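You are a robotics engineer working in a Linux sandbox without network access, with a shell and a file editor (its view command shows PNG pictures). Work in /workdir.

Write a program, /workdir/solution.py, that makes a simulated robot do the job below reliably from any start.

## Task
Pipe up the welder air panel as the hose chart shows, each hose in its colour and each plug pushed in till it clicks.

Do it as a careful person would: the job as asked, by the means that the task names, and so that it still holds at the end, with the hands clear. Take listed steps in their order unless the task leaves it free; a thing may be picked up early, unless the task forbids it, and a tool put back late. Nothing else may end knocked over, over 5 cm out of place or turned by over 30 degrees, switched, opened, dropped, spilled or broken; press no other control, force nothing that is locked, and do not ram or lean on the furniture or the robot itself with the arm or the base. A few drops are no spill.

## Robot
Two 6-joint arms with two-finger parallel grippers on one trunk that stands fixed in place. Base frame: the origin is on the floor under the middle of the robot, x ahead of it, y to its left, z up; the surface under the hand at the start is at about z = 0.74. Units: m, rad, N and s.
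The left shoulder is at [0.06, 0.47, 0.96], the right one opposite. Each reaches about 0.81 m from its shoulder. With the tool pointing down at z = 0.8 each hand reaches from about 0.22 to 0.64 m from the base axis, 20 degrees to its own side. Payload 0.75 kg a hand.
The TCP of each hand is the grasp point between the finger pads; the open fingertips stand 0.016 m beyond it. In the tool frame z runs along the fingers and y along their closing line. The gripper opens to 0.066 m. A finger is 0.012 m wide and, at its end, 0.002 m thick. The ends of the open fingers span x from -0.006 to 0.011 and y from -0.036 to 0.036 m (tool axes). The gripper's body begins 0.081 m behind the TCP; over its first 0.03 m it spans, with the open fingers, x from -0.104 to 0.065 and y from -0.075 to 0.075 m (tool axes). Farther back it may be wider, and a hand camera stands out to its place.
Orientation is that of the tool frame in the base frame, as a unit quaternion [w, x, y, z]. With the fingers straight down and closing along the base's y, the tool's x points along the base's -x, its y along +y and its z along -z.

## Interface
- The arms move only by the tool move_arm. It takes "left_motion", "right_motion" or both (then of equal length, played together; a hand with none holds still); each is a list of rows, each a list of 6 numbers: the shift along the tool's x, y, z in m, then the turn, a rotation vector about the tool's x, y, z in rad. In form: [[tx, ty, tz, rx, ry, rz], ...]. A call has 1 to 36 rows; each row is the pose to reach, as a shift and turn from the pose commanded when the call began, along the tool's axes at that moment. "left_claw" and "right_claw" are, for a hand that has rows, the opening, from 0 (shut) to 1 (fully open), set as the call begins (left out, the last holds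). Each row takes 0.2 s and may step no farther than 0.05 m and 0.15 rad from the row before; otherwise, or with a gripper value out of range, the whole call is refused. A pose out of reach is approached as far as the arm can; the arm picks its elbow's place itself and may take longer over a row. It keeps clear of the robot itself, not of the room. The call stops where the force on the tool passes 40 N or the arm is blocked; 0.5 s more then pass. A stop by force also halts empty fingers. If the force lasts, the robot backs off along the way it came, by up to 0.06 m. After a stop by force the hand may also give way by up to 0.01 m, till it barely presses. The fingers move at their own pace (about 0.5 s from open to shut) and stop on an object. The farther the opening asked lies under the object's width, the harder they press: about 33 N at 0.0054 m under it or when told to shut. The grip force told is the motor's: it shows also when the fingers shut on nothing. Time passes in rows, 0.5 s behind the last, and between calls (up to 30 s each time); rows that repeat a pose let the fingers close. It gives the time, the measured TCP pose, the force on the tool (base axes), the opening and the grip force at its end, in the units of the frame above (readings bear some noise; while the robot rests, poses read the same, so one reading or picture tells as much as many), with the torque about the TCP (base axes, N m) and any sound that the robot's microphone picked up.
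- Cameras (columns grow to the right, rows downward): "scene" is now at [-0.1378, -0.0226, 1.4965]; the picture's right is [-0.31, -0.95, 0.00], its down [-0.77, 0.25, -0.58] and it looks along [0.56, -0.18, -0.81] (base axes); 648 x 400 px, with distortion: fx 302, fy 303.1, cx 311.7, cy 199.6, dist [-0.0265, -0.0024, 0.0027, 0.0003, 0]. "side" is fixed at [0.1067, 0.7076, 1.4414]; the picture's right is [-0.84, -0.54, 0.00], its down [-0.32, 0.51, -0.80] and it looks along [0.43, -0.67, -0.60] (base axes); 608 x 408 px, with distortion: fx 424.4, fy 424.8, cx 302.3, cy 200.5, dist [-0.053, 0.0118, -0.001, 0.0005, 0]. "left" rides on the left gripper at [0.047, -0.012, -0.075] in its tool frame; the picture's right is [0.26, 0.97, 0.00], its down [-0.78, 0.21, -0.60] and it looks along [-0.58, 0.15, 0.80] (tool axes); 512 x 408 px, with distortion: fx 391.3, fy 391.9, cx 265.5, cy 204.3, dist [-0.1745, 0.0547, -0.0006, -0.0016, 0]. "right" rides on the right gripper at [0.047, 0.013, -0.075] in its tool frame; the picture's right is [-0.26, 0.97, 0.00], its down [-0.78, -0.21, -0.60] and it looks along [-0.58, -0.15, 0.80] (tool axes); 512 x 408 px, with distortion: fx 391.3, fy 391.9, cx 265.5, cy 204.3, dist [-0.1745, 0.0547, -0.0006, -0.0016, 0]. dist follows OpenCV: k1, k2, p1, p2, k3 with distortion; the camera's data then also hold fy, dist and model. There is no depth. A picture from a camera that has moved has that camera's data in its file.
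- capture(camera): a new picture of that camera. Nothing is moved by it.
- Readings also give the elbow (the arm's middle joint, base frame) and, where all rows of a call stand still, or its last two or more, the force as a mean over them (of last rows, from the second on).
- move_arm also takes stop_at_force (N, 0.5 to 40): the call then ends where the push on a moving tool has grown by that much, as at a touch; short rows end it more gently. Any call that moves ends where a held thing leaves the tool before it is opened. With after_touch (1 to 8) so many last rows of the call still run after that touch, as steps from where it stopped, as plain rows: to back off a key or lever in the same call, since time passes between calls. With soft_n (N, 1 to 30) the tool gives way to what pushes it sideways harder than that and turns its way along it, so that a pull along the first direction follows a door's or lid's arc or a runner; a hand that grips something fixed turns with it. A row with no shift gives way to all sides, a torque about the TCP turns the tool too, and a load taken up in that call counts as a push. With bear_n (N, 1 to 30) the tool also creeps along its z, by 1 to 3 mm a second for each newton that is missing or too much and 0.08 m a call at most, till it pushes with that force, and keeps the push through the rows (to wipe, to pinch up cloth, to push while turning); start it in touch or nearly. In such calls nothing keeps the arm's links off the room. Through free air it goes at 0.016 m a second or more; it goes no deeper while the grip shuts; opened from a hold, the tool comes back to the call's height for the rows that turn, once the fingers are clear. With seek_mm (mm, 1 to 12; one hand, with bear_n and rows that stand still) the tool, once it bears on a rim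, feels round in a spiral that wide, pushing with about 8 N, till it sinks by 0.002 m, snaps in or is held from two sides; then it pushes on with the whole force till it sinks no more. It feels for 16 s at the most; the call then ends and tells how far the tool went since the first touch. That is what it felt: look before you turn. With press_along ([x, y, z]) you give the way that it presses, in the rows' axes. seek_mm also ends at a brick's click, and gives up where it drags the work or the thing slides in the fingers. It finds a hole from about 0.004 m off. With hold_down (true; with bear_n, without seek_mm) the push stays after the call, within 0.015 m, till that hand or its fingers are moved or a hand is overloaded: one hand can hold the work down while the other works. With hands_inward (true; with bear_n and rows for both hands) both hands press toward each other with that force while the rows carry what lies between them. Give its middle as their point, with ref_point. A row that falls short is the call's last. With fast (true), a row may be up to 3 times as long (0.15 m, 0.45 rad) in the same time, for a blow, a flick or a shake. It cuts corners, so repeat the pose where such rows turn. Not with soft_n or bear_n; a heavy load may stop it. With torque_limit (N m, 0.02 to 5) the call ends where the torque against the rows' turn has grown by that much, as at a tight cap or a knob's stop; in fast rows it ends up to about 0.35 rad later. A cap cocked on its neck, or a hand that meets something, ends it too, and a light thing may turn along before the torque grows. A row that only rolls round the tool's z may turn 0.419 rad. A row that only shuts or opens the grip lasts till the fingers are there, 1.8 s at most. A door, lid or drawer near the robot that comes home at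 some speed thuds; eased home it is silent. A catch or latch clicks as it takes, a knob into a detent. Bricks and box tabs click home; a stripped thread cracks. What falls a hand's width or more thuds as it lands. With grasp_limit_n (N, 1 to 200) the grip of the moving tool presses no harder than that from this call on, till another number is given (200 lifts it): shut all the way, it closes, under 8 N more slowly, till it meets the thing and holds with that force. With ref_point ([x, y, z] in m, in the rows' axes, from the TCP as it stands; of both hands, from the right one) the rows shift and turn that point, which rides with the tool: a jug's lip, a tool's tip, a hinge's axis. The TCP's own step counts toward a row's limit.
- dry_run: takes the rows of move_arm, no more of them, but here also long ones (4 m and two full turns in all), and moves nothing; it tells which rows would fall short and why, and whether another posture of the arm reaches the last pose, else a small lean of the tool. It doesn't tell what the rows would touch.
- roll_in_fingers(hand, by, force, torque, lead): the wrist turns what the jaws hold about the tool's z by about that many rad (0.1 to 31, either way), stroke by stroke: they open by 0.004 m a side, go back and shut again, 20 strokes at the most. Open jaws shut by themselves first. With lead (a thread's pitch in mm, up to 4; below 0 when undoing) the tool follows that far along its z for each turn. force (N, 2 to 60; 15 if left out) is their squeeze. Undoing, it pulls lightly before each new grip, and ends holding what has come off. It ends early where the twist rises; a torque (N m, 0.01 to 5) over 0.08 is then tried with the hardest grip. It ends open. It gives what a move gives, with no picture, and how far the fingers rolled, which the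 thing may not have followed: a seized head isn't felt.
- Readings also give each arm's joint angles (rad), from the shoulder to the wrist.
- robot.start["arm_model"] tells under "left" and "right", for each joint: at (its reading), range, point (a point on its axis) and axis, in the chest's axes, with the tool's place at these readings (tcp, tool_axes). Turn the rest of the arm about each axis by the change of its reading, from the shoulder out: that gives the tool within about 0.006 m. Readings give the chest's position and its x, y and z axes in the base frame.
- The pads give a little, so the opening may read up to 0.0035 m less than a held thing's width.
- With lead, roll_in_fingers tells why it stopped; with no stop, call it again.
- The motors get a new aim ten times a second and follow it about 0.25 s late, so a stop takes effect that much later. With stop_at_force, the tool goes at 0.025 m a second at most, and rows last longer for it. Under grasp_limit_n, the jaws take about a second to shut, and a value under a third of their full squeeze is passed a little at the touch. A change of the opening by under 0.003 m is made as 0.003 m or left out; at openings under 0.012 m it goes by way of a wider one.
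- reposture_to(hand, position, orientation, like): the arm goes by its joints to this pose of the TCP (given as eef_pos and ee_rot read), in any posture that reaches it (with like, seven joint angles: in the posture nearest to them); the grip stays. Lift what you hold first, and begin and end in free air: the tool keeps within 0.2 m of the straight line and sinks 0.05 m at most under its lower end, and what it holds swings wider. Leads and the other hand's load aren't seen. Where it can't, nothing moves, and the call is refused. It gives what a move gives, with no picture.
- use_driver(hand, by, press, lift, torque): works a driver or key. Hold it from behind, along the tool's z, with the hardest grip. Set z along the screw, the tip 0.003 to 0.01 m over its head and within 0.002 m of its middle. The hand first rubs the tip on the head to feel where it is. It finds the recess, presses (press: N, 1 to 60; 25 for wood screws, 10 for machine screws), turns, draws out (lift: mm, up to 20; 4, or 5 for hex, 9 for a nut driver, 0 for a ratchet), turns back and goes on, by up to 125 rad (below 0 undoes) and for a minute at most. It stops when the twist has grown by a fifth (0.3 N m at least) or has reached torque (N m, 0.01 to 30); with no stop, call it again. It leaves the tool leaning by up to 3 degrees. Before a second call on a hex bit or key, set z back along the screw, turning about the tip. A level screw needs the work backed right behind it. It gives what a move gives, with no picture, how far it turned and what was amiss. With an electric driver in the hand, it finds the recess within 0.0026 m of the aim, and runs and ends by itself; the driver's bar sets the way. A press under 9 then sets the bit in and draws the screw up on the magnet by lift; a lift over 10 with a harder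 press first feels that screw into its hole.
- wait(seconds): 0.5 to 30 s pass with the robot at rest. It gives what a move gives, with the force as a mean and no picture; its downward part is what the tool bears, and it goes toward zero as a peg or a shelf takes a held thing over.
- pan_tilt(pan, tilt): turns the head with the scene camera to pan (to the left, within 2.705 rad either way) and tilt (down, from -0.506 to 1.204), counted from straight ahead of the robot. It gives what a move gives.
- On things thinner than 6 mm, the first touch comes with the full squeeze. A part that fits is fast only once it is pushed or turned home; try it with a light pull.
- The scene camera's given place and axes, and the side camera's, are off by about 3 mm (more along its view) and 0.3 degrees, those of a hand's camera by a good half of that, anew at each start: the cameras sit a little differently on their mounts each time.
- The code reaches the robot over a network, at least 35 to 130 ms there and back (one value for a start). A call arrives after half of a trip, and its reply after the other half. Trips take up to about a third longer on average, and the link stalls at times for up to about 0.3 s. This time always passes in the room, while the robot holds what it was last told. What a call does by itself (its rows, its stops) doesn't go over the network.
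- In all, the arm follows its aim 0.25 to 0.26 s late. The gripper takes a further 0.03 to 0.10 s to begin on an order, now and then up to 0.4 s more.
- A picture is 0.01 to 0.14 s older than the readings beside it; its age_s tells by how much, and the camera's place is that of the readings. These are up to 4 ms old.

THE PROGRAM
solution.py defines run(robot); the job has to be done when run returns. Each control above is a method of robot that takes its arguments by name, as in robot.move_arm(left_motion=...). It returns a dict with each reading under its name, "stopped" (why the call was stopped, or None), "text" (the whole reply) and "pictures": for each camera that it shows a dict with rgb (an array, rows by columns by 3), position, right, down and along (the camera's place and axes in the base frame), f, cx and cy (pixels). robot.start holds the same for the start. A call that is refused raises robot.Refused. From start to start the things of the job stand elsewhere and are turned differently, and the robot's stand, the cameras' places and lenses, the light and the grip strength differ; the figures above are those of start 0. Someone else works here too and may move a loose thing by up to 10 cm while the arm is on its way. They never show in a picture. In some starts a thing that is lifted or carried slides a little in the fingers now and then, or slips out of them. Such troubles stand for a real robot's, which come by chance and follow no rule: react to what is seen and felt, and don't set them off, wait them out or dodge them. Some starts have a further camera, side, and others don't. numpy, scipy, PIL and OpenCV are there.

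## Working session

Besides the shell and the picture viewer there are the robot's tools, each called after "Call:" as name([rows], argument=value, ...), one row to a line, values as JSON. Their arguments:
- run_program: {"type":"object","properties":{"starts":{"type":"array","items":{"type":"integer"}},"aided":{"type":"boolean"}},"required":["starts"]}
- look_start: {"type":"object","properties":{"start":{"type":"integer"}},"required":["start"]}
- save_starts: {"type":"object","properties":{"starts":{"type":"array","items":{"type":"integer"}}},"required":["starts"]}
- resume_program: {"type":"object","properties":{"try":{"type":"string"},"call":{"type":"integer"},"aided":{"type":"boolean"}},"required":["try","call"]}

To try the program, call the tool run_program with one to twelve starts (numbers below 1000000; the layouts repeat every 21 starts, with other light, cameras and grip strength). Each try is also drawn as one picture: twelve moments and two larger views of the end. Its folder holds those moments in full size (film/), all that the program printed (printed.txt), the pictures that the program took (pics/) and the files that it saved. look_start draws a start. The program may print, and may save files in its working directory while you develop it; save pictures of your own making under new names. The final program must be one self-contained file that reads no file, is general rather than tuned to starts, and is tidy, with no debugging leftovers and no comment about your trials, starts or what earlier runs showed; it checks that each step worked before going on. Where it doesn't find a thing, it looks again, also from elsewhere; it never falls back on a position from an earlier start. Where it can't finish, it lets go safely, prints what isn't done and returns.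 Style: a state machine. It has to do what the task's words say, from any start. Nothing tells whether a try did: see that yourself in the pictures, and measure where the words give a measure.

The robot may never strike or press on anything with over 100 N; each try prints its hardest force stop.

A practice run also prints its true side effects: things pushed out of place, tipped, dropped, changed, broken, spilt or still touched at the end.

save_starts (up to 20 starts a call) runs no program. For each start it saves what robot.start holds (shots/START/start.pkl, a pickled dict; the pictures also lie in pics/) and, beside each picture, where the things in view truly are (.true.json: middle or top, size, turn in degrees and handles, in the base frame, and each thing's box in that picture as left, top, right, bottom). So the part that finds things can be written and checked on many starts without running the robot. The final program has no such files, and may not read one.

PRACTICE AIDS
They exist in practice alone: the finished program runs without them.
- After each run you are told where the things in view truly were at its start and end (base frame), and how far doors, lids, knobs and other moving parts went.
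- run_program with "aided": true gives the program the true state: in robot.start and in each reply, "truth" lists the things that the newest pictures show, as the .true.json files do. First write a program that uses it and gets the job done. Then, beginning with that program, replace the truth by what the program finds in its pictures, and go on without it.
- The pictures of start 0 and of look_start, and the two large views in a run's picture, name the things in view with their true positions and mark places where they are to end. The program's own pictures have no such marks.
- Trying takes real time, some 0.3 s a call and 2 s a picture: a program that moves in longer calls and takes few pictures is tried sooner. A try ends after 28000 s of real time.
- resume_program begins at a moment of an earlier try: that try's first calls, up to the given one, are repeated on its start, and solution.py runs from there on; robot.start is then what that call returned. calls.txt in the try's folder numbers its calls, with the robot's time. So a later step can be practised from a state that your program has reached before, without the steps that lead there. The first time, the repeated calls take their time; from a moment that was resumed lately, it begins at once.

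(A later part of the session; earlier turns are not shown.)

```bash
cd /workdir; cat src/d_plan.py
```

```text
# ---------------------------------------------------------------- planning a grasp

# The point of a plug's axis by which it is held, and where that lies in tool axes.
GRIP_STATION, GRIP = -7 * MM, np.array([2 * MM, 0, 12.4 * MM])
# The fingers' opening around a plug that rolls about, one that lies still, one in a tight spot, and a hose there.
WIDE_OPENING, GRIP_OPENING, TIGHT_OPENING, HOSE_OPENING = 44 * MM, 27 * MM, 21 * MM, 17 * MM
# What the opening reads when the fingers press on a sleeve.
GRIP_GAP = 14.5 * MM
# The height of a plug's axis as it is carried over the others.
CARRY_Z = TABLE_Z + 85 * MM
RIGID = 2.0


def hold(axis, tilt, roll=0.0):
    """The tool's axes over a thing that points along axis, the fingers leaning forward by tilt."""
    return upright(axis) @ turn([roll, 0, 0]) @ turn([0, -tilt, 0]) @ np.diag([-1.0, 1, -1])


def backed(tool, distance):
    return shifted(tool, -distance * tool[:3, 2])


def grip_pose(plug, tilt, roll=0.0, skew=0.0):
    axes = turn(UP * skew) @ hold(plug.axis, tilt, roll)
    return pose(axes, plug.at(GRIP_STATION) - axes @ GRIP)


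def port_pose(panel, port, held, depth, roll):
    """The tool's pose that has the held plug on the port's axis, its tip this deep inside."""
    axes = panel.frame[:3, :3] @ turn([roll, 0, 0]) @ held.axes().T
    return pose(axes, panel.ports[port] + depth * panel.inward - axes @ held.at(TIP))


def park_pose(arm):
    return pose(hold(AHEAD, 0), (0.30, 0.47 * arm.side, 0.97))


def raised(arm, tool, height, branch):
    """The tool's pose at this height, its wrist drawn toward the shoulder as far as the arm's reach demands."""
    high = shifted(tool, (height - tool[2, 3]) * UP)
    away = unit((high[:3, 3] - arm.chain.shoulder) * [1, 1, 0])
    options = [pose(turn(lean * np.cross(away, UP)) @ high[:3, :3], high[:3, 3] - 0.25 * lean * away)
               for lean in np.arange(0, 0.55, 0.06)]
    costs = [strain(arm, [option], branch) + 2 * index for index, option in enumerate(options)]
    return options[np.argmin(costs)] if min(costs) < np.inf else tool


def view_pose(arm, point, distance, yaw=0.0):
    """An easy pose from which the hand's camera sees a point from this distance, after what it costs."""
    sight = place(arm.mount, distance * unit(np.array([0, -0.16, 1])))
    options = []
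    for tilt, roll in itertools.product((-0.2, 0, 0.2), np.linspace(-0.45, 0.45, 7)):
        axes = hold(heading(yaw), tilt, roll)
        tool = pose(axes, point - axes @ sight)
        options.append((strain(arm, [tool], 1) + (tilt / 0.2) ** 2 + (roll / 0.3) ** 2, tool))
    return min(options, key=lambda option: option[0])


def strain(arm, tools, branch):
    """How awkward the worst of these poses is for the arm."""
    worst = 0.0
    for tool in tools:
        joints = arm.solve(tool, branch)
        if joints is None:
            return np.inf
        excess = [(0.5 - abs(joints[4])) / 0.12, (1.15 - joints[2]) / 0.22, (abs(joints[3]) - 1.7) / 0.4,
                  (abs(joints[5]) - 2.4) / 0.3, (joints[1] - 1.05) / 0.08, (joints[2] - 2.6) / 0.15,
                  (tool[2, 3] < 0.87) * (0.25 - backed(tool, 0.1)[0, 3]) / 0.01, (0.24 - tool[0, 3]) / 0.01]
        worst = max(worst, np.sum(np.maximum(excess, 0) ** 2))
    return worst


def balls(points, radius, weight):
    """Obstacles as rows of (x, y, z, radius, how bad a touch is)."""
    return np.column_stack([points, np.tile([radius, weight], (len(points), 1))])


def panel_balls(panel):
    profile = [(0, -0.03), (0, -0.015), (0, 0), (0, 0.015), (0, 0.03), (0, 0.048), (0.008, 0.065), (0.008, 0.083),
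               (0.008, 0.1), (0.03, 0.1), (0.06, 0.1), (0.13, 0.15), (0.13, 0.2), (0.13, 0.25)]
    points = [(x, y, z) for x, z in profile for y in np.arange(-0.385, 0.386, 0.007)]
    points += itertools.product(np.arange(0.01, PANEL_DEPTH, 0.01), (-0.39, 0.39), np.arange(-0.045, 0.1, 0.015))
    return balls(place(panel.frame, points), 0.0, RIGID)


def plug_balls(plug, seated):
    body = balls([plug.at(along * MM) for along in (-15, -8, 0, 8)], PLUG_RADIUS, RIGID if seated else 0.8)
    lengths = np.arange(-24, -85, -6) * MM
    strand = plug.seam + lengths[:, None] * plug.axis
    strand[:, 2] = np.maximum(strand[:, 2] - 5 * (lengths - BOOT_END) ** 2, TABLE_Z + 3 * MM)
    nipple = balls([plug.at(along * MM) for along in (18, 25)], 3.5 * MM, 0.8)
    return np.vstack([body, nipple, balls(strand, 3.5 * MM, 0.25)])


def hovering_balls(strand):
    """The traced hose of a seated plug, which gives way the more, the farther it is from the boot."""
    rows = balls(strand[:, :3], HOSE_RADIUS, 0)
    rows[:, 4] = np.interp(np.arange(1, len(rows) + 1) * HOSE_STEP, (0.025, 0.05, 0.08), (1.9, 1, 0.3))
    return rows


def crowding(tool, opening, obstacles):
    """How badly the gripper meets the obstacles, or catches them, when it closes on a plug from this opening."""
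    x, y, z = ((obstacles[:, :3] - tool[:3, 3]) @ tool[:3, :3]).T
    y, rise = np.abs(y) - opening / 2, np.clip((17 * MM - z) / (67 * MM), 0, 1.5)
    edgewise = np.max([-3 * MM - 19 * MM * rise - x, x - 7 * MM - 13 * MM * rise, z - 17 * MM], axis=0)
    fingers = np.maximum(edgewise, y - 1.5 * MM - 28.5 * MM * rise)
    body = np.max([-0.104 - x, x - 0.065, y + opening / 2 - 0.075, z + 0.081], axis=0)
    clearance = np.minimum(fingers, body) - obstacles[:, 3]
    if np.any((clearance < 0.5 * MM) & (obstacles[:, 4] >= RIGID)):
        return np.inf
    caught = np.maximum(edgewise, y) < 2 * MM + np.minimum(obstacles[:, 3], HOSE_RADIUS)
    touches = obstacles[:, 4] * (np.clip(4 * MM - clearance, 0, 9 * MM) / (2.5 * MM)) ** 2
    return np.max(touches, initial=0) + min(caught @ np.where(obstacles[:, 3] > 0, 12, 4), 28)


def plan_insertion(arm, branch, held, panel, port, obstacles):
    """The best roll about the port's axis with which to push the held plug in, after its cost."""
    options = []
    for roll in np.linspace(-0.48, 0.48, 9):
        ready, home = (port_pose(panel, port, held, depth, roll) for depth in (-0.03, SEATED_DEPTH))
        cost = strain(arm, [ready, home, backed(home, 0.04)], branch) + (roll / 0.25) ** 2
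        options.append((cost + crowding(home, TIGHT_OPENING, obstacles) if cost < np.inf else cost, roll))
    return min(options)


class Grasp(typing.NamedTuple):
    """A way to take a plug; skew turns the fingers from its heading, and they turn it along as they close.

    With a leash, the fingers take the hose that far behind the sleeve, as if a plug lay there.
    """

    cost: float
    arm: Arm
    branch: int
    tilt: float
    roll: float
    skew: float
    opening: float
    target: Plug
    leash: float = 0.0

    @property
    def on_bench(self):
        return bool(self.target.at(GRIP_STATION)[2] < REST_Z + (14 if self.leash else 6) * MM)

    def pose(self):
        """The tool's pose; on the bench, the fingertips go down to just over it."""
        tool = grip_pose(self.target, self.tilt, self.roll, self.skew)
        if not self.on_bench:
            return shifted(tool, -11 * MM * UP) if self.leash else tool
        tips = [place(tool, (FINGER + [0, self.opening / 2, 0]) * [1, side, 1])[:, 2].min() for side in (-1, 1)]
        return shifted(tool, (TABLE_Z + 1.2 * MM - min(tips)) * UP)

    def way_in(self):
        """The poses by which the fingers come close, and those through which they then feel for the bench.

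        In a tight spot they come down behind the sleeve and slide forward, so that they cannot land on a plug.
        """
        tool, touching = self.pose(), (4, 1.5, -0.5) + (-2.5, -4) * self.on_bench
        if self.on_bench and not self.leash and self.opening < GRIP_OPENING:
            coming = [shifted(tool, MM * (up * UP - back * self.target.axis)) for back, up in ((44, 21), (22, 10), (6, 6))]
        else:
            coming, touching = [backed(tool, 0.025), backed(tool, 0.015)], (8,) + touching
        return coming, [backed(tool, back * MM) for back in touching]

    def costed(self, obstacles):
        """The same, with the cost of the arm's posture and of what is in the way."""
        tool = self.pose()
        cost = self.cost + crowding(tool, self.opening, obstacles)
        if cost < np.inf:
            cost += strain(self.arm, [tool, backed(tool, 0.04), shifted(tool, 0.07 * UP)], self.branch)
        return self._replace(cost=cost)


def plan_grasps(arms, plug, panel, port, obstacles, restless):
    """The ways to take the plug, each costed together with pushing it into its port."""
    lying = plug.seam[2] < TABLE_Z + 3 * PLUG_RADIUS
    rolls = np.linspace(-1, 1, 5) * (0.12 if lying else 0.48)
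    skews = (0,) if panel.depth(plug, port) > 0 else (0, -0.2, 0.2, -0.4, 0.4, -0.6, 0.6)
    openings = {WIDE_OPENING: 0, GRIP_OPENING: 3, TIGHT_OPENING: 5} if restless else {GRIP_OPENING: 0, TIGHT_OPENING: 1.5}
    nearby = obstacles[np.linalg.norm(obstacles[:, :2] - plug.seam[:2], axis=1) < 0.2]
    grasps = []
    for arm, branch, tilt in itertools.product(arms, (1, -1), np.arange(0.25, 0.86, 0.1)):
        held = plug.moved(np.linalg.inv(grip_pose(plug, tilt)))
        cost = min(plan_insertion(arm, branch, held, panel, port, obstacles)[0], 14)
        cost += ((tilt - 0.58) / 0.17) ** 2 + (branch < 0)
        for roll, skew, opening in itertools.product(rolls, skews, openings):
            extra = (roll / rolls[-1]) ** 2 + (skew / 0.17) ** 2 + openings[opening]
            grasps.append(Grasp(cost + extra, arm, branch, tilt, roll, skew, opening + 0.025 * abs(skew), plug).costed(nearby))
    return grasps


def leashes(arm, colour, spot, cost, leash, openings, obstacles):
    """The ways to take a hose at a spot, given as point and heading; the openings come in the order of their liking."""
    axis = heading(spot[3])
    target = Plug(colour, spot[:3] + (PLUG_RADIUS - HOSE_RADIUS) * UP - GRIP_STATION * axis, axis)
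    nearby = obstacles[np.linalg.norm(obstacles[:, :2] - spot[:2], axis=1) < 0.3]
    return [Grasp(cost + (tilt / 0.3) ** 2 + (skew / 0.3) ** 2 + 1.5 * rank, arm, 1, tilt, 0.0, skew,
                  opening + 0.012 * abs(skew), target, leash).costed(nearby)
            for tilt, skew, (rank, opening) in itertools.product((0, 0.25, 0.5), (0, -0.4, 0.4), enumerate(openings))]


def plan_leashes(arm, plug, strand, obstacles):
    """The ways to take the traced hose behind a plug, where it shows well."""
    grasps = []
    for index in range(3, len(strand)):
        along = index * HOSE_STEP
        doubt = np.interp(strand[index - 2:index + 1, 4].mean(), (0.2, 0.45), (20, 0))
        doubt += np.interp(strand[:index, 4].mean(), (0.2, 0.45), (10, 0)) + ((along - RELAY_LEASH) / 0.04) ** 2
        grasps += leashes(arm, plug.colour, strand[index - 1], doubt, along + GRIP_STATION - BOOT_END,
                          (GRIP_OPENING, HOSE_OPENING), obstacles)
    return grasps


def plan_fetches(arm, colour, spots, panel, obstacles):
    """The ways to take a stray hose at these spots, best where it is near the robot and far from the panel."""
    ahead, sideways, _ = panel.local(spots[:, :3]).T
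    costs = (ahead - np.abs(sideways) / 2) / 0.015
    return [grasp for spot, cost in zip(spots, costs - costs.min()) for flip in (0, np.pi) for grasp in
            leashes(arm, colour, spot + [0, 0, 0, flip], cost, MM, (WIDE_OPENING, GRIP_OPENING, HOSE_OPENING), obstacles)]


def centred(view, target, reach):
    """A leash's target, moved sideways by up to reach onto the hose as a close picture shows it."""
    axes, shifts = upright(target.axis), np.arange(-reach, reach + MM / 2, MM)
    points = target.at(GRIP_STATION) - (PLUG_RADIUS - HOSE_RADIUS) * UP + shifts[:, None] * axes[:, 1]
    yaws = np.full(len(shifts), np.arctan2(axes[1, 0], axes[0, 0]))
    shown = np.mean([ridge([view], target.colour, points + along * MM * axes[:, 0], yaws) for along in (-4, 0, 4)], axis=0)
    shown = ndimage.gaussian_filter1d(shown, 1.2, mode="nearest") - (0.4 * shifts / reach) ** 2
    return target.moved(pose(position=shifts[shown.argmax()] * axes[:, 1]))


def holding(held, plug, lift):
    """The tool's pose that has the held plug this far over the place of another."""
    axes = upright(plug.axis) @ held.axes().T
    return pose(axes, plug.seam + lift * UP - axes @ held.seam)


def laying(arm, plug):
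    """The hold with which to lay a leashed plug down here: the present one, or another tilt if that is easier."""
    options = [(0, arm.held)]
    for tilt, cost in ((0, 0), (0.2, 2), (0.4, 4)):
        axes = hold(AHEAD, tilt).T @ arm.held.axes().T
        options.append((cost, arm.held.moved(pose(axes, GRIP - axes @ GRIP))))
    return min(options, key=lambda option: option[0] + strain(arm, [holding(option[1], plug, 0)], arm.branch))[1]


def relay_path(arm, panel, goal, landing):
    """The poses that lift a hose clear of the bench, and lay it down with its plugs at goal and landing.

    The other plug hangs below and comes down first; the hand then draws back and aside.
    """
    plug, (back, lane, _) = arm.held.moved(arm.tool), panel.local(goal.seam)
    side = np.sign((landing.seam - goal.seam) @ panel.left)
    spots = [Plug(plug.colour, plug.seam - (panel.local(plug.seam)[0] + 0.1) * panel.inward, plug.axis)]
    spots += [lying(panel, plug.colour, back + ahead, lane + side * aside)
              for ahead, aside in ((0.07, 0.08), (0.08, 0.08), (0.06, 0.05), (0.03, 0.005), (0, 0))]
    held = laying(arm, goal)
    tools = [holding(held, spot, lift) for spot, lift in zip(spots, (0.27, 0.27, 0.175, 0.125, 0.065, 5 * MM))]
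    return [shifted(arm.tool, 0.04 * UP)] + [raised(arm, tool, tool[2, 3], arm.branch) for tool in tools[:3]] + tools[3:]


# ---------------------------------------------------------------- planning the order

# The lanes in which a hose may be laid out of the way, how far from the panel its plugs then lie,
# and how far behind the boot it is best held for that.
LANES, LANE_DISTANCE, RELAY_LEASH = np.arange(-0.5, 0.51, 0.04), 0.14, 0.08


class End:
    """One end of a hose: the port that it is meant for, and what is known of its plug.

    It is fresh while nothing was moved since it was seen, tried while it may stick in its port,
    and clicked from its latch's click until it is touched again or seen to be out.
    It is restless once it was seen to roll about, tangled once it was given up until its hose is laid anew,
    and recalled while it is to be pulled out of its port again.
    It is laid from when its hose was laid anew until it is sought, and caught if it had then stayed behind.
    Snags are the setbacks since its hose was last laid anew, and attempts the points at which it was grasped.
    """

    def __init__(self, colour, port, panel):
        self.colour, self.port, self.partner = colour, port, None
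        self.plug = lying(panel, colour, -0.12, Panel.SIDEWAYS[port])
        self.seated = self.fresh = self.tried = self.clicked = False
        self.restless = self.tangled = self.recalled = self.caught = False
        self.setbacks = self.snags = self.relays = self.restarts = self.pushes = self.doubts = self.looks = 0
        self.lost, self.laid, self.attempts = True, False, []

    def __str__(self):
        return f"{self.colour} plug for port {self.port + 1}"

    def see(self, plug):
        if self.laid:
            self.caught = np.linalg.norm(plug.seam - self.plug.seam) > 0.13
        self.plug, self.lost, self.laid, self.fresh = plug, False, False, True

    def claim(self, plug):
        """How good its claim to a plug is; a lost end accepts one far away, but leaves to other ends what is theirs."""
        distance = np.linalg.norm(plug.seam - self.expected.seam)
        return plug.score - 0.45 - (0.02 + distance ** 2 / 0.6 if self.lost else distance ** 2 / 0.06)

    def set_back(self):
        self.setbacks, self.snags = self.setbacks + 1, self.snags + 1

    def reopen(self, pushes):
        """Takes a seated end up again, as one that was pushed so often in vain."""
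        self.seated, self.fresh, self.tried, self.pushes = False, False, True, pushes

    def repeats(self, grasp):
        """How often it was grasped at about this point before."""
        point = grasp.target.at(GRIP_STATION)
        return sum(max(1 - np.linalg.norm(point - attempt) / 0.04, 0) for attempt in self.attempts)

    @property
    def expected(self):
        """Where to look for its plug: a lost one lies near the hose's other plug."""
        return self.partner.plug if self.lost and not self.partner.lost else self.plug

    @property
    def shunned(self):
        """Whether its hose is better lifted by the other end: a plug that is caught comes free only by its own."""
        return self.tangled if self.caught == self.partner.caught else self.partner.caught

    @property
    def waiting(self):
        return not self.seated and self.setbacks <= PATIENCE


class Step(typing.NamedTuple):
    """How to begin a loose hose: this end's plug goes into a port or, without one, to a goal on the bench.

    The hose's other plug is expected to come to lie at landing.
    """

    end: End
    port: typing.Optional[int]
    goal: Plug
    landing: Plug
    arm: typing.Optional[Arm] = None


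def lying(panel, colour, ahead, sideways, yaw=0.0):
    """A plug on the bench, placed in the panel's frame."""
    return Plug(colour, np.append(place(panel.frame, (ahead, sideways, 0))[:2], REST_Z), turn(UP * yaw) @ panel.inward)


def trailing(panel, colour, port, spread, least=0.0):
    """How a hose's loose plug lies when it is this far to the left of the port that holds the other one."""
    distance = np.interp(abs(spread), (0.075, 0.135, 0.18), (0.028, 0.075, 0.15))
    yaw = np.sign(spread) * np.interp(abs(spread), (0.045, 0.1, 0.135, 0.18), (0, 0.52, 0.78, 1.2))
    return lying(panel, colour, -max(distance, least), Panel.SIDEWAYS[port] + spread, yaw)


def course(first, second):
    """Points of the bench over which the hose with these two plugs runs."""
    share = np.linspace(0, 1, 48)[:, None]
    weights = np.hstack([(1 - share) ** 3, 3 * (1 - share) ** 2 * share, 3 * (1 - share) * share ** 2, share ** 3])
    curves = [weights @ [first.seam, first.at(-leg), second.at(-leg), second.seam] for leg in np.arange(0.05, 0.3, 0.02)]
    curve = min(curves, key=lambda points: abs(np.linalg.norm(np.diff(points, axis=0), axis=1).sum() - HOSE_LENGTH))
    return np.vstack([first.at(TIP), first.at(BARREL_END), curve, second.at(BARREL_END), second.at(TIP)])


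def gaps(points, courses):
    """How near each course comes to these points, as seen from above."""
    return cdist(points[:, :2], np.vstack(courses)[:, :2]).min(0).reshape(len(courses), -1).min(1)


def closeness(points, courses, reach):
    """For each course, from 0 to 1, how near it comes to these points."""
    return np.clip(1 - gaps(points, courses) / reach, 0, 1) ** 2


def body(plug):
    return np.linspace(plug.at(SLEEVE_END), plug.at(TIP), 6)


def postures(arms, plug, rolls=(0.08,)):
    """The strain of holding the plug, for each of the arms' usual ways to do so, with the best of these rolls."""
    return np.array([min(strain(arm, [grip_pose(plug, tilt, -arm.side * roll)], branch) + (roll / 0.3) ** 2 for roll in rolls)
                     + (branch < 0) for arm in arms for tilt in (0.4, 0.6, 0.8) for branch in (1, -1)])


def port_postures(arms, panel, port):
    return postures(arms, panel.seated(None, port), (-0.3, 0, 0.24, 0.48))


def leash_strain(arm, plug, lifts):
    """The strain of holding the hose behind a plug at these heights."""
    tools = [grip_pose(plug.moved(pose(position=(BOOT_END - length) * plug.axis)), tilt)
             for length in (0.045, RELAY_LEASH) for tilt in (0, 0.35)]
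    return min(strain(arm, [shifted(tool, lift * UP) for lift in lifts], 1) for tool in tools)


def stretch(first, second):
    """How awkward it is to bring a plug from one place to another, from the postures at both."""
    return min(np.maximum(first, second).min(), 25)


class Planner:
    """Plans the order of the loose hoses, and which of them are first laid into another lane.

    A piped hose hovers over the bench, so no plug may come to be taken from under or close beside one.
    Each hose has a lie: its present one, or a lane. A choice names the lie of every loose hose.
    """

    def __init__(self, ends, panel, arms):
        self.panel, self.arms = panel, arms
        hoses = [(end, end.partner) for end in ends if end.port < end.partner.port]
        self.hoses = [hose for hose in hoses if all(end.waiting for end in hose)]
        self.lies = [[end.plug for end in hose] for hose in self.hoses]
        self.lies += [[lying(panel, None, -LANE_DISTANCE, lane + side * 0.012) for side in (1, -1)] for lane in LANES]
        begun = [hose for hose in hoses if hose not in self.hoses]
        piped = [[panel.seated(end.colour, end.port) for end in hose] for hose in self.hoses]
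        piped += [[end.plug for end in hose] for hose in begun]
        self.taken = np.array([[-1, -1]] * len(self.lies) + [[end.port for end in hose] for hose in self.hoses + begun])
        self.courses = [course(*plugs) for plugs in self.lies + piped]
        self.hovers = np.arange(len(self.courses)) >= len(self.lies)
        self.fixed = np.arange(len(self.lies) + len(self.hoses), len(self.courses))
        self.overlaps = np.array([closeness(points, self.courses, 0.04) for points in self.courses])
        self.in_port = [port_postures(arms, panel, port) for port in range(len(panel.ports))]
        self.in_lie = [[postures(arms, plug) for plug in lie] for lie in self.lies]
        self.on_leash = [[{arm: leash_strain(arm, plug, (0, 0.04 if plug.colour else 0.15)) for arm in arms} for plug in lie]
                         for lie in self.lies]
        for name in ("trailing", "at_foot", "routes", "relay", "order"):
            setattr(self, name, functools.cache(getattr(self, name)))

    def trailing(self, port, spread):
        plug = trailing(self.panel, None, port, spread)
        return plug, postures(self.arms, plug), closeness(body(plug), self.courses, 0.085)

    def at_foot(self, port, side):
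        """For each course, the share of the panel's foot to this side of a port at which it bars the fingers."""
        plugs = [lying(self.panel, None, -0.045, Panel.SIDEWAYS[port] + side * spread) for spread in (0.03, 0.06, 0.09, 0.12)]
        return np.mean([np.interp(gaps(body(plug), self.courses), (0.028, 0.048), (1, 0)) for plug in plugs], axis=0)

    def side(self, lie, first):
        """To which side of this one of its plugs the other one lies: 1 for left, -1 for right."""
        plug, other = self.lies[lie][first], self.lies[lie][1 - first]
        return 1 if (other.seam - plug.seam) @ upright(plug.axis)[:, 1] > 0 else -1

    def routes(self, index, lie):
        """The ways to begin a hose from a lie: steps, their own costs, and what each other course adds to them.

        The other plug slides forward in its lane, or rolls on to the panel's foot. If its port is on the
        far side of the first, the legs will cross, so the ports in between should be piped by then.
        """
        steps, costs, tables, panel = [], [], [], self.panel
        ports = sorted(end.port for end in self.hoses[index])
        inside = np.any((self.taken > ports[0]) & (self.taken < ports[1]), axis=1)
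        for (first, end), (port, other_port) in itertools.product(enumerate(self.hoses[index]), (ports, ports[::-1])):
            plug, other, side = self.lies[lie][first], self.lies[lie][1 - first], self.side(lie, first)
            apart, crossed = side * (other.seam - panel.ports[port]) @ panel.left, side * (other_port - port) > 0
            landing, on_landing, beside = self.trailing(port, side * np.interp(apart, (0, 0.2), (0.04, 0.13)).round(2))
            steps.append(Step(end, port, panel.seated(end.colour, port), Plug(end.colour, landing.seam, landing.axis)))
            cramped = np.clip(2 - np.linalg.norm(plug.seam - other.seam) / 0.017, 0, 1)
            remote = np.interp(panel.local(np.array([plug.seam, other.seam]))[:, 0].min(), (-0.27, -0.21), (18, 0))
            costs.append(stretch(self.in_lie[lie][first], self.in_port[port])
                         + stretch(on_landing, self.in_port[other_port])
                         + np.interp(apart, (-0.05, 0.025, 0.06, 0.12, 0.25, 0.5), (16, 7, 3, 0, 0, 10))
                         + crossed * (1.5 + 8 * inside.sum()) + cramped + remote
                         + (lie == index) * (3 * end.snags + 2 * end.lost + 20 * (end.tangled or end.partner.tangled)))
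            sweep = np.linspace(other.seam, landing.seam, 12)
            tables.append(closeness(body(plug), self.courses, 0.055) * np.where(self.hovers, 18, 5)
                          + beside * np.where(self.hovers, 14, 3)
                          + self.at_foot(port, side) * np.where(self.hovers, 9, 0.5)
                          + closeness(sweep, self.courses, 0.03) * np.where(self.hovers, 4, 2)
                          + self.overlaps[lie] * np.where(self.hovers, 2, 1) - 8 * crossed * inside)
        return steps, np.array(costs), np.array(tables)

    def relay(self, index, lie):
        """The best way to lay a hose into a lane, after its cost."""
        options = []
        for (first, end), arm in itertools.product(enumerate(self.hoses[index]), self.arms):
            second = int(self.side(index, first) > 0)
            goal, landing = (Plug(end.colour, self.lies[lie][k].seam, self.panel.inward) for k in (second, 1 - second))
            cost = 3 + 4 * end.relays + 0.5 * end.snags + 4 * end.shunned + np.linalg.norm(goal.seam - end.plug.seam) / 0.3
            cost += self.on_leash[index][first][arm] + self.on_leash[lie][second][arm]
            options.append((cost, Step(end, None, goal, landing, arm)))
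        return min(options, key=lambda option: option[0])

    def order(self, choice):
        """The cost of a choice with the best order of piping, and the step that this order begins with."""
        count = len(choice)
        each, subsets = np.arange(count), np.arange(2 ** count)
        done, costs = subsets >> each[:, None] & 1, []
        for index, lie in enumerate(choice):
            _, own, table = self.routes(index, lie)
            others = (each != index)[:, None]
            cost = table[:, choice] @ (others * (1 - done)) + table[:, len(self.lies) + each] @ (others * done)
            costs.append(np.where(done[index], np.inf, cost + (own + table[:, self.fixed].sum(1))[:, None]))
        costs, rest = np.array(costs), np.zeros(len(subsets))
        for _ in each:
            totals = costs + 0.99 * rest[subsets | 1 << each[:, None]][:, None]
            rest = np.append(totals.min((0, 1))[:-1], 0)
        index, first = np.unravel_index(totals[..., 0].argmin(), totals.shape[:2])

        moved = each != choice
        final, present = (self.overlaps[np.ix_(choice, lies)] * (1 - np.eye(count)) for lies in (choice, each))
        clashes = final[moved].sum() + np.minimum(present, present.T)[moved].sum()
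        relays = sum(self.relay(index, choice[index])[0] for index in each[moved])
        return rest[0] + relays + 5 * clashes, self.routes(index, choice[index])[0][first]

    def next_step(self):
        """Searches the choices, with one relay more each round, and gives the first step of the best."""
        count = len(self.hoses)
        best = tuple(range(count))
        beam = [best]
        for _ in range(min(count, 5)):
            wider = {choice[:index] + (lie,) + choice[index + 1:] for choice in beam for index in range(count)
                     for lie in range(count, len(self.lies)) if self.relay(index, lie)[0] < 30}
            beam = sorted(sorted(wider), key=lambda choice: self.order(choice)[0])[:10]
            best = min([best] + beam, key=lambda choice: self.order(choice)[0])
        moved = [index for index in range(count) if best[index] != index]
        if not moved:
            return self.order(best)[1]
        index = min(moved, key=lambda index: np.delete(self.overlaps[best[index], :count], index).sum())
        return self.relay(index, best[index])[1]


def plan_rest(arm, end, panel, arms, others, obstacles, chance):
    """A free place on the bench for the held plug.

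    With the hose's other plug in its port, it rolls back to the panel's foot the less, the farther it is swung aside.
    """
    home = port_postures(arms, panel, end.port)
    courses = [course(other.plug, other.partner.plug) for other in others]
    weights = [16 if other.seated or other.partner.seated else 5 for other in others]
    options = []
    for spread, least in itertools.product(np.arange(-0.18, 0.19, 0.01), (0.07, 0.1, 0.13)):
        if end.partner.seated:
            plug = trailing(panel, end.colour, end.partner.port, spread, least)
            cost = np.interp(abs(spread), (0, 0.05, 0.11, 0.16), (14, 6, 3, 0))
        else:
            plug = lying(panel, end.colour, -least, Panel.SIDEWAYS[end.port] + spread / 2)
            cost = (0.13 - least) / 0.015
        tool = holding(arm.held, plug, 2 * MM)
        cost += strain(arm, [tool, shifted(tool, 0.07 * UP)], arm.branch) + min(crowding(tool, 0.035, obstacles), 60)
        cost += stretch(postures(arms, plug), home) + closeness(body(plug), courses, 0.07) @ weights
        cost += abs((tool - arm.tool)[1, 3]) / 0.06 + min(end.setbacks, 3) * chance.random()
        options.append((cost, plug))
    return min(options, key=lambda option: option[0])[1]
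```

```bash
cd /workdir; sed -n 1,300p src/e_job.py
```

```text
# ---------------------------------------------------------------- the job

class State(enum.Enum):
    READ = enum.auto()
    SURVEY = enum.auto()
    CHOOSE = enum.auto()
    FIND = enum.auto()
    SEEK = enum.auto()
    PEER = enum.auto()
    PLAN = enum.auto()
    APPROACH = enum.auto()
    GRASP = enum.auto()
    CARRY = enum.auto()
    ALIGN = enum.auto()
    INSERT = enum.auto()
    PUSH = enum.auto()
    RELEASE = enum.auto()
    RECALL = enum.auto()
    UNPLUG = enum.auto()
    RELAY = enum.auto()
    DRAG = enum.auto()
    SET_DOWN = enum.auto()
    RECOVER = enum.auto()
    INSPECT = enum.auto()
    FINISH = enum.auto()
    DONE = enum.auto()


class Job:
    """The state machine: each state is a method that gives the next state."""

    MOST_TROUBLES = 150
    # Where the tip is aimed, as (left, up) from the hole's middle, after so many misses.
    AIMS = MM * np.array([[0, 0], [0, 0], [0, 1.2], [0, -1.2]])
    # The forces of the pushes on a plug's latch, with the first hold and with later ones, and of the pulls on it.
    PUSHES, PULLS = ((24, 32, 41, 50, 58), (32, 45, 58, 64)), (14, 22, 30, 38, 46, 54)
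    # Where a plug is sought, as (ahead, left) of where it was thought to be.
    SEARCH = ((0, 0), (-0.03, 0.05), (-0.03, -0.05), (-0.13, 0), (-0.11, 0.14), (-0.11, -0.14),
              (0.02, 0.16), (0.02, -0.16), (-0.06, 0.28), (-0.06, -0.28))

    def __init__(self, robot):
        self.robot = robot
        self.arms = [Arm(robot, hand) for hand in HANDS]
        self.calibration = self.arm = self.end = self.step = self.way = self.lead = self.haul = None
        self.ends, self.views, self.entered, self.roll, self.misses = [], [], set(), 0.0, 0
        self.chance = np.random.default_rng(0)

    def run(self):
        state, troubles = State.READ, 0
        while state is not State.DONE:
            try:
                state = getattr(self, state.name.lower())()
            except (Trouble, self.robot.Refused) as trouble:
                print(f"{state.name.lower()}, {self.end or 'panel'}: {trouble}")
                troubles += 1
                if state is State.FINISH:
                    state = State.DONE
                elif state is State.READ or troubles > self.MOST_TROUBLES:
                    state = State.FINISH
                else:
                    state = State.CHOOSE if state is State.RECOVER else State.RECOVER

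    # ---- what is known

    @property
    def panel(self):
        return self.calibration.panel

    @property
    def carried(self):
        return self.arm.held.moved(self.arm.tool)

    def seated_plugs(self):
        return [self.panel.seated(end.colour, end.port) for end in self.ends if end.seated]

    def obstacles(self):
        """The panel and the plugs that the hand has to keep clear of while it works on the present end."""
        rows = [panel_balls(self.panel)] + [plug_balls(plug, True) for plug in self.seated_plugs()]
        return np.vstack(rows + [plug_balls(end.plug, False) for end in self.ends
                                 if not (end.seated or end.lost or end is self.end)])

    def others(self):
        """One end of each hose but the present one."""
        return [end for end in self.ends if end.port < end.partner.port and self.end not in (end, end.partner)]

    def strands(self):
        """The hoses around the present plug, as obstacles: those from the ports, and loose ones of other colours."""
        plug, middle = self.end.plug, self.end.plug.at(-0.04)
        colours = {end.colour for end in self.others() if not (end.seated and end.partner.seated)
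                   and gaps(middle[None], [course(end.plug, end.partner.plug)])[0] < 0.15}
        rows = [hovering_balls(trace_hose(self.views, seated, 0.17)) for seated in self.seated_plugs()
                if abs((seated.seam - middle) @ self.panel.left) < 0.19]
        return np.vstack(rows + [balls(find_strands(self.views, self.panel, plug.seam, colours - {plug.colour}), 0.0, 0.2)])

    def strays(self):
        """Where the last picture shows the present hose to the panel's sides, well away from all others."""
        courses = [course(end.plug, end.partner.plug) for end in self.others()]
        spots = find_stray(self.views[-1], self.end.colour, self.panel) if self.views else np.empty((0, 4))
        return spots[cdist(spots[:, :2], np.vstack(courses)[:, :2]).min(1) > 0.06]

    def look(self):
        self.views = self.views[-5:] + [self.arm.look(self.seated_plugs())]
        return self.views[-1]

    def note(self, view, colours=COLOURS):
        """Matches the plugs in a picture to the ends that are not yet seated."""
        panel = self.panel
        for colour in colours:
            ends = []
            for end in (end for end in self.ends if end.colour == colour and not end.seated):
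                empty = port_empty(view, panel, end.port)
                plug = find_in_port(view, colour, panel, end.port) if end.port in self.entered and not empty else None
                if plug is not None:
                    end.see(plug)
                    end.tried, end.seated = True, end.clicked and panel.depth(plug, end.port) > SEATED_DEPTH - 1.8 * MM
                elif empty or not end.tried or end.looks > 2:
                    if empty:
                        end.tried, end.clicked, end.recalled, end.pushes = False, False, False, 0
                    ends.append(end)
            plugs = find_plugs(view, colour, panel, [end.plug for end in ends if end.fresh]) if ends else []
            if plugs:
                gains = np.array([[end.claim(plug) for end in ends] for plug in plugs]).clip(0)
                for row, column in zip(*linear_sum_assignment(gains, maximize=True)):
                    if gains[row, column] > 0:
                        ends[column].see(plugs[row])

    def pick(self, grasps):
        """Settles on the best of these grasps; after setbacks it shuns what was tried, and leaves more to chance."""
        costs = [grasp.cost + (grasp.arm is not self.arm) + 7 * self.end.repeats(grasp) for grasp in grasps]
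        self.way = grasps[np.argmin(costs + min(self.end.snags, 4) * self.chance.random(len(grasps)))]
        return self.way

    def tip_error(self):
        """Where the held plug's tip is from its port, as (inward, left, up)."""
        panel = self.panel
        return panel.local(self.carried.at(TIP)) - panel.local(panel.ports[self.end.port])

    def glide(self, depth):
        """Where the tip should be from its port at this depth.

        It comes in on a slope, from above and from the robot's middle, so that no joint has to turn back.
        """
        slope = 0.22 * max(-depth - 3 * MM, 0)
        return np.append(depth, self.AIMS[self.misses] + [-self.arm.side * slope, slope])

    def glide_pose(self, depth):
        tool = port_pose(self.panel, self.end.port, self.arm.held, 0, self.roll)
        return shifted(tool, self.panel.frame[:3, :3] @ self.glide(depth))

    def drawn_back(self):
        """The tool's pose with the held plug just off the bench and clear of the plugs in the ports."""
        tip = self.carried.at(TIP)
        back = max(self.panel.local(tip)[0] + 0.045, 0)
        return shifted(self.arm.tool, max(REST_Z + 5 * MM - tip[2], 0) * UP - back * self.panel.inward)

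    def check_hold(self):
        """Looks at the held plug and its port, and makes sure that the plug can be set in as it is held."""
        if abs(self.arm.gap - GRIP_GAP) > 2 * MM:
            raise Trouble("the plug has slipped from the fingers")
        self.look()
        held = self.arm.held
        along, _, rise = (held.at(GRIP_STATION) - GRIP) @ held.axes()
        pitch = np.arctan2(held.axis[2], -held.axis[0]) - self.way.tilt
        if held.score < 0.42 or rise < -4.5 * MM or abs(along) > 15 * MM or abs(pitch) > 0.35:
            raise Trouble("the plug sits badly in the fingers")

    # ---- moves

    def reach(self, goal, branch=1, opening=None):
        """Takes the empty hand to a pose high over the hoses; from beside the panel it first comes straight back."""
        if self.arm.astray:
            self.arm.jump(self.arm.joints)
        ahead = self.panel.local(self.arm.tool[:3, 3])[0]
        if ahead > 0:
            self.arm.move([shifted(self.arm.tool, -(ahead + 0.05) * self.panel.inward)])
        if self.arm.branch != branch:
            self.arm.jump(self.arm.solve(goal, branch))
        self.arm.travel([goal], opening=opening)

    def use(self, arm):
        """Makes this the working arm, with the other one out of its way."""
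        if self.arm not in (None, arm):
            self.reach(park_pose(self.arm))
        self.arm = arm

    def overlook(self, point, distance, arms, yaw=0.0):
        """Brings the camera of one of these arms over a point; tells whether one gets there."""
        options = [(*view_pose(arm, point, distance, yaw), arm) for arm in arms]
        cost, goal, arm = min(options, key=lambda option: option[0] + 3 * (option[2] is not self.arm))
        if cost < np.inf:
            self.use(arm)
            self.reach(goal, opening=FULL_OPENING)
        return cost < np.inf

    def glance(self, point):
        """Looks at a point of the bench for the present end, each time from another side."""
        end, point = self.end, np.append(np.clip(point[0], 0.33, self.panel.middle[0] - 0.03), point[1:])
        yaw = (0, 0.5, -0.5)[end.looks % 3] + self.chance.uniform(-0.2, 0.2) * bool(end.snags)
        end.looks += 1
        if self.overlook(point, 0.27, self.arms, yaw):
            self.note(self.look())

    def creep(self, depth):
        """Takes the held plug's tip a short step along its glide, making up for most of its error."""
        error = self.tip_error()
        shift = self.panel.frame[:3, :3] @ (self.glide(depth) - error + 0.25 * (error - self.glide(error[0])))
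        if self.arm.slide(shifted(self.arm.tool, shift), self.arm.lead)["stopped"]:
            raise Trouble("the plug was stopped on its way to the port")

    def press(self, origin, depth, force, pulse=False):
        """Aims the held plug this far along the port's axis from origin, and with this force beyond that."""
        arm, inward = self.arm, self.panel.inward
        arm.slide(shifted(origin, depth * inward), self.lead + arm.give(force * inward, arm.held.at(TIP)), pulse)
        if not arm.clicked and self.tip_error()[0] > SEATED_DEPTH + 7 * MM:
            raise Trouble("the plug gives way in the fingers")

    def mouth_pose(self):
        """The tool's pose, as it is turned now, with the held plug's tip in the port's mouth."""
        return shifted(self.arm.tool, self.panel.frame[:3, :3] @ (self.glide(0) - self.tip_error()))

    def let_go(self):
        """Opens the fingers, and draws the hand out along them and up. A plug that has clicked is seated."""
        arm, end = self.arm, self.end
        arm.grip(max(GRIP_OPENING - 3 * MM, arm.gap + 4 * MM))
        if arm.clicked and arm.held is not None:
            end.seated, end.clicked, end.plug = True, True, self.panel.seated(end.colour, end.port)
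        arm.held = None
        if arm.astray:
            arm.jump(arm.joints)
        clear = backed(arm.tool, np.clip((CARRY_Z - arm.tool[2, 3]) / -arm.tool[2, 2], 0.01, 0.08))
        arm.travel([clear, raised(arm, clear, max(0.88, clear[2, 3]), arm.branch)], step=0.022)

    # ---- states

    def read(self):
        """Finds the panel and reads the chart with the head's camera."""
        for arm in self.arms:
            arm.jump(arm.solve(park_pose(arm), 1))
        for pan, tilt in ((0.0, 0.78), (-0.1, 0.68), (0.1, 0.6), (0.0, 0.86)):
            self.robot.pan_tilt(pan=pan, tilt=tilt)
            view = View(self.robot.capture(camera="scene")["pictures"]["scene"])
            panel = find_panel(view)
            chart = None if panel is None else read_chart(view, Panel(*panel))
            if chart:
                break
        else:
            raise Trouble("the panel or its chart was not found")
        self.calibration = Calibration(panel)
        for arm in self.arms:
            arm.calibration = self.calibration
        for colour, ports in chart:
            first, second = (End(colour, port, self.panel) for port in ports)
            first.partner, second.partner = second, first
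            self.ends += [first, second]
        return State.SURVEY

    def survey(self):
        """Looks over the hoses and the ports with both hands."""
        for arm, sideways in itertools.product(self.arms[::-1], (0.36, 0.2, 0.05)):
            if self.overlook(place(self.panel.frame, (-0.12, arm.side * sideways, -PORT_HEIGHT)), 0.3, [arm]):
                self.note(self.look())
        self.views = []
        return State.CHOOSE

    def choose(self):
        """Picks the next end: that of a hose that is begun or was just laid anew, else the first of the best plan."""
        ends = [end for end in self.ends if end.waiting]
        begun = [end for end in ends if end.tried or end.laid or not end.partner.waiting]
        self.end = self.step = None
        if max(arm.clock for arm in self.arms) > TIME_ALLOWED:
            return State.FINISH
        if not ends:
            return State.INSPECT
        if begun:
            self.end = min(begun, key=lambda end: not end.tried)
        else:
            self.step = Planner(self.ends, self.panel, self.arms).next_step()
            self.end = end = self.step.end
            if self.step.port == end.partner.port:
                end.port, end.partner.port = end.partner.port, end.port
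        return State.PLAN if self.end.fresh and self.end.looks else State.FIND

    def find(self):
        """Looks for the plug where it is thought to be, then farther and farther around, until it is seen well."""
        end, spot = self.end, self.end.expected.at(-0.04)
        end.fresh = False
        for count, shift in enumerate(self.SEARCH):
            end.lost = end.lost or count > 2
            self.glance(spot + np.append(shift, 0))
            if end.seated or end.fresh and end.plug.score > (0.62 if count else 0.68):
                return State.CHOOSE
            if not end.partner.seated and np.any(self.panel.local(self.strays()[:, :3])[:, 0] > 0.02):
                break
        end.laid = False
        return State.RECALL if end.partner.seated else State.SEEK

    def seek(self):
        """Looks to the panel's sides for a hose that has rolled there, and picks a way to fetch it."""
        end, panel, self.step = self.end, self.panel, None
        arms = self.arms if panel.local(end.expected.seam)[1] > 0 else self.arms[::-1]
```

```bash
cd /workdir; sed -n 300,572p src/e_job.py
```

```text
        arms = self.arms if panel.local(end.expected.seam)[1] > 0 else self.arms[::-1]
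        for arm, ahead in itertools.product(arms, (-0.12, 0.05)):
            point = place(panel.frame, (ahead, arm.side * 0.53, -PORT_HEIGHT))
            if not self.overlook(point, 0.3, [arm], self.chance.uniform(-0.3, 0.3)):
                continue
            self.note(self.look())
            if end.fresh:
                return State.CHOOSE
            spots = self.strays()
            if len(spots) and self.pick(plan_fetches(arm, end.colour, spots, panel, self.obstacles())).cost < 30:
                ahead, sideways, _ = panel.local(spots[:, :3]).T
                self.haul = np.maximum([ahead.min() + 0.24, 0.58 - np.abs(sideways).max()], 0) * [-1, arm.side]
                return State.APPROACH
        raise Trouble("the plug was not found")

    def peer(self):
        """Takes a further look at a plug that is hard to get at, to see how the hoses around it run."""
        end, before = self.end, self.end.plug
        self.glance(before.at(-0.06))
        if end.plug.score < before.score:
            end.plug = before
        return State.CHOOSE if end.seated else State.PLAN

    def plan(self):
        """Picks the way to take the plug, or its hose if that is to be laid elsewhere."""
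        end, step, obstacles = self.end, self.step, np.vstack([self.obstacles(), self.strands()])
        if step is None or step.port is not None:
            grasps = plan_grasps(self.arms, end.plug, self.panel, end.port, obstacles, end.restless)
        else:
            grasps = plan_leashes(step.arm, end.plug, trace_hose(self.views, end.plug, 0.11), obstacles)
        way = self.pick(grasps)
        if way.cost > 9 and end.looks < 2:
            return State.PEER
        if end.partner.seated and not end.tried and way.cost > 13 + 4 * (end.restarts - end.snags):
            return State.RECALL
        if way.cost == np.inf or not end.partner.seated and way.cost > 15 + 3 * end.setbacks:
            raise Trouble("there is no room for the fingers")
        return State.APPROACH

    def approach(self):
        """Brings the hand close and measures the plug from there."""
        end, way = self.end, self.way
        self.use(way.arm)
        arm, near = way.arm, backed(way.pose(), 0.04)
        high = raised(arm, backed(near, 0.03), near[2, 3] + 0.075, way.branch)
        if arm.astray or arm.branch != way.branch or np.linalg.norm((arm.tool - near)[:2, 3]) > 0.15:
            self.reach(raised(arm, high, high[2, 3] + 0.03, way.branch), way.branch)
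        arm.travel([high, backed(near, 0.02), near], opening=way.opening + 12 * MM * (not way.leash))
        before, view = end.plug, self.look()
        self.note(view, [end.colour])
        if end.seated:
            return State.RELEASE
        gone = end.plug is before and not (way.leash or end.tried)
        shift = np.inf if gone else np.linalg.norm(end.plug.seam - before.seam)
        if shift > (25 if end.restless else 8) * MM or end.plug.axis @ before.axis < 0.97:
            end.restless, end.fresh = end.partner.seated, shift < 25 * MM
            end.set_back()
            arm.travel([high])
            return State.CHOOSE
        self.way = way._replace(target=centred(view, way.target, (6 if self.step else 20) * MM) if way.leash else end.plug)
        return State.GRASP

    def grasp(self):
        """Goes down along the fingers and closes them on the plug's sleeve, or on its hose."""
        arm, way, goal = self.arm, self.way, self.way.pose()
        self.views, arm.clicked, self.end.clicked = [], False, False
        for end in self.ends:
            end.fresh, end.looks = False, 0
        self.end.attempts.append(way.target.at(GRIP_STATION))
        coming, touching = way.way_in()
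        arm.travel(coming, step=0.016, opening=way.opening)
        arm.feel(touching)
        if (goal - arm.tool)[:3, 3] @ goal[:3, 2] > 7 * MM:
            raise Trouble("the fingers were held up")
        arm.grip(0)
        if not (MM < arm.gap < 7.5 * MM if way.leash else abs(arm.gap - GRIP_GAP) < 0.8 * MM):
            raise Trouble(f"the fingers closed to {arm.gap / MM:.1f} mm")
        held = way.target.moved(np.linalg.inv(goal if way.on_bench else arm.tool))
        axis = unit(held.axis * [1, 0, 1])
        arm.held = Plug(held.colour, held.at(GRIP_STATION) * [1, 0, 1] + (way.leash - GRIP_STATION) * axis, axis)
        self.roll, self.misses = way.roll, 0
        if way.leash:
            return State.RELAY if self.step else State.DRAG
        if self.end.recalled:
            return State.UNPLUG
        depth = self.panel.depth(way.target, self.end.port)
        if depth > 6 * MM:
            arm.move([shifted(arm.tool, 1.5 * MM * self.panel.inward)])
            return State.INSERT
        return State.ALIGN if depth > 0 else State.CARRY

    def carry(self):
        """Draws the plug clear, lifts it over the hoses and brings it in front of its port."""
        arm, end, panel = self.arm, self.end, self.panel
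        cost, self.roll = plan_insertion(arm, arm.branch, arm.held, panel, end.port, self.obstacles())
        if cost > 12 + 3 * end.setbacks:
            return State.SET_DOWN
        clear, ready = self.drawn_back(), self.glide_pose(-0.028)
        over = shifted(ready, (CARRY_Z - panel.middle[2]) * UP - 0.012 * panel.inward)
        if self.step is not None:
            end.partner.plug = self.step.landing
        arm.travel([clear, shifted(clear, (CARRY_Z - place(clear, arm.held.seam)[2]) * UP), over, ready], step=0.024)
        self.check_hold()
        return State.ALIGN

    def align(self):
        """Runs the plug's tip up to the hole, steered by a picture that shows both."""
        self.arm.travel([self.glide_pose(-0.032), self.glide_pose(-0.018)], step=0.012)
        for depth in (-13, -9):
            self.creep(depth * MM)
        self.check_hold()
        for depth in (-6, -3.5, -1):
            self.creep(depth * MM)
        return State.INSERT

    def insert(self):
        """Feels the tip into the hole, in short steps and with little force."""
        self.entered.add(self.end.port)
        self.end.tried, self.lead = True, self.arm.lead
        origin, depth, force = self.mouth_pose(), self.tip_error()[0], 0
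        while depth < 6.5 * MM and force <= (6 if depth < 3 * MM else 12):
            self.press(origin, depth + 3 * MM, force)
            before, depth = depth, self.tip_error()[0]
            force += 3 * (depth - before < 2 * MM)
        if self.arm.clicked:
            return State.RELEASE
        if depth >= 6.5 * MM:
            return State.PUSH
        if self.misses + 1 == len(self.AIMS):
            raise Trouble("the plug did not find its hole")
        self.misses += 1
        self.arm.move([self.arm.tool])
        return State.ALIGN

    def push(self):
        """Pushes the plug home, harder each time, until it clicks.

        One that gives no click is not latched, however deep it looks: it is taken anew, and in the end set in afresh.
        """
        arm, end, origin = self.arm, self.end, self.mouth_pose()
        for force in self.PUSHES[end.pushes > 0]:
            self.press(origin, SEATED_DEPTH - 2 * MM, force, pulse=True)
            if arm.clicked:
                return State.RELEASE
        end.plug, end.pushes = self.panel.seated(end.colour, end.port), end.pushes + 1
        end.recalled = end.pushes % 3 == 0
        end.set_back()
        return State.RELEASE

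    def release(self):
        """Stops pushing and lets go."""
        self.arm.move([self.arm.tool])
        self.let_go()
        return State.CHOOSE

    def recall(self):
        """Gives up a second plug that cannot be got at: the first is to come out, so that the hose is laid anew."""
        end, first = self.end, self.end.partner
        end.set_back()
        end.snags, end.restarts, end.restless = 0, end.restarts + 1, False
        if end.waiting and first.setbacks < PATIENCE // 2:
            end.tangled = True
            first.reopen(0)
            first.clicked, first.recalled = False, True
        return State.CHOOSE

    def unplug(self):
        """Pulls the plug straight out of its port, harder each time."""
        arm, end = self.arm, self.end
        arm.move([shifted(arm.tool, -1.5 * MM * self.panel.inward)])
        origin, self.lead, end.recalled = arm.tool, arm.lead, False
        for force in self.PULLS:
            self.press(origin, -4 * MM, -force)
            if self.tip_error()[0] < SEATED_DEPTH - 8 * MM:
                break
        else:
            raise Trouble("the plug does not come out")
        arm.travel([self.drawn_back()], step=0.012)
        return State.SET_DOWN if end.partner.tangled else State.ALIGN

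    def relay(self):
        """Lifts the hose clear of the bench and lays it down in its new lane."""
        arm, end, step = self.arm, self.end, self.step
        path = relay_path(arm, self.panel, step.goal, step.landing)
        for each in (end, end.partner):
            each.relays, each.snags, each.tangled = each.relays + 1, 0, False
        arm.travel(path[:3], step=0.025)
        end.plug, end.partner.plug, end.laid, end.partner.laid = step.goal, step.landing, True, True
        arm.move(path[3:], step=0.02)
        self.let_go()
        self.step = None
        return State.FIND

    def drag(self):
        """Draws a stray hose outward, clear of the panel's end, and back to where its plugs can be taken."""
        arm, end, panel = self.arm, self.end, self.panel
        back, outward = self.haul[:, None] * [panel.inward, panel.left]
        goal, lifted = self.carried.moved(pose(position=back + outward)), shifted(arm.tool, 0.02 * UP)
        for each in (end, end.partner):
            each.plug, each.lost = lying(panel, end.colour, -0.1, arm.side * 0.48), True
        end.set_back()
        arm.move([lifted, shifted(lifted, outward)] + [holding(laying(arm, goal), goal, lift) for lift in (0.02, 3 * MM)], step=0.02)
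        self.let_go()
        return State.FIND

    def set_down(self):
        """Lays the held plug on the bench: on a free place if its hose was begun, else in the lane that it came from."""
        arm, end, panel = self.arm, self.end, self.panel
        end.set_back()
        if end.partner.seated or panel.depth(self.way.target, end.port) > 0:
            end.plug = plan_rest(arm, end, panel, self.arms, self.others(), self.obstacles(), self.chance)
        else:
            forward = max(-0.1 - panel.local(self.way.target.seam)[0], 0)
            end.plug = self.way.target.moved(pose(position=forward * panel.inward))
        clear, goal = self.drawn_back(), holding(arm.held, end.plug, 3 * MM)
        if self.way.on_bench and arm.solve(goal, arm.branch) is None:
            goal = shifted(self.way.pose(), 3 * MM * UP)
            end.plug = arm.held.moved(goal)
        overhead = [shifted(tool, max(CARRY_Z - tool[2, 3], 0) * UP) for tool in (clear, goal)]
        arm.move([clear, *overhead, goal], step=0.02)
        end.tried = False
        self.let_go()
        return State.CHOOSE

    def recover(self):
        """After a setback: lays down what is still held, unless it sticks in its port, and clears the hand."""
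        arm, end = self.arm, self.end
        if arm.held is not None and not arm.clicked:
            end.plug = self.carried
            if arm.gap > 2 * MM and not 4.5 * MM < self.panel.depth(end.plug, end.port) < SEATED_DEPTH + 8 * MM:
                with contextlib.suppress(Trouble, self.robot.Refused):
                    return self.set_down()
        if end is not None:
            end.set_back()
            end.fresh = False
        if arm.held is not None or arm.tool[2, 3] < 0.86:
            self.let_go()
        return State.CHOOSE

    def inspect(self):
        """Looks along the ports; where one is empty or its plug is not home, that end is taken up again."""
        for ports in np.split(np.arange(len(self.panel.ports)), 4)[::self.arm.side]:
            doubts = [end for end in self.ends if end.seated and end.port in ports and end.doubts < 2]
            for yaw in (0, 0.3, -0.3):
                if doubts and self.overlook(np.mean([end.plug.seam for end in doubts], axis=0), 0.22, self.arms, yaw):
                    view = self.look()
                    view.open = view.bare
                    plugs = [find_in_port(view, end.colour, self.panel, end.port) for end in doubts]
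                    doubts = [end for end, plug in zip(doubts, plugs)
                              if plug is None or self.panel.depth(plug, end.port) < SEATED_DEPTH - 2.6 * MM]
            for end in doubts:
                end.reopen(2)
                end.doubts += 1
                end.set_back()
        self.views = []
        return State.CHOOSE if any(end.waiting for end in self.ends) else State.FINISH

    def finish(self):
        """Tells what is left undone, and parks the hand."""
        for end in self.ends:
            if not end.seated:
                print(f"Not done: the {end} is not plugged in.")
        if not self.ends:
            print("Not done: no hose is plugged in.")
        if self.arm is not None:
            if self.arm.tool[2, 3] < 0.86 or self.arm.held is not None:
                self.let_go()
            self.reach(park_pose(self.arm), opening=FULL_OPENING)
        return State.DONE


def run(robot):
    Job(robot).run()
```

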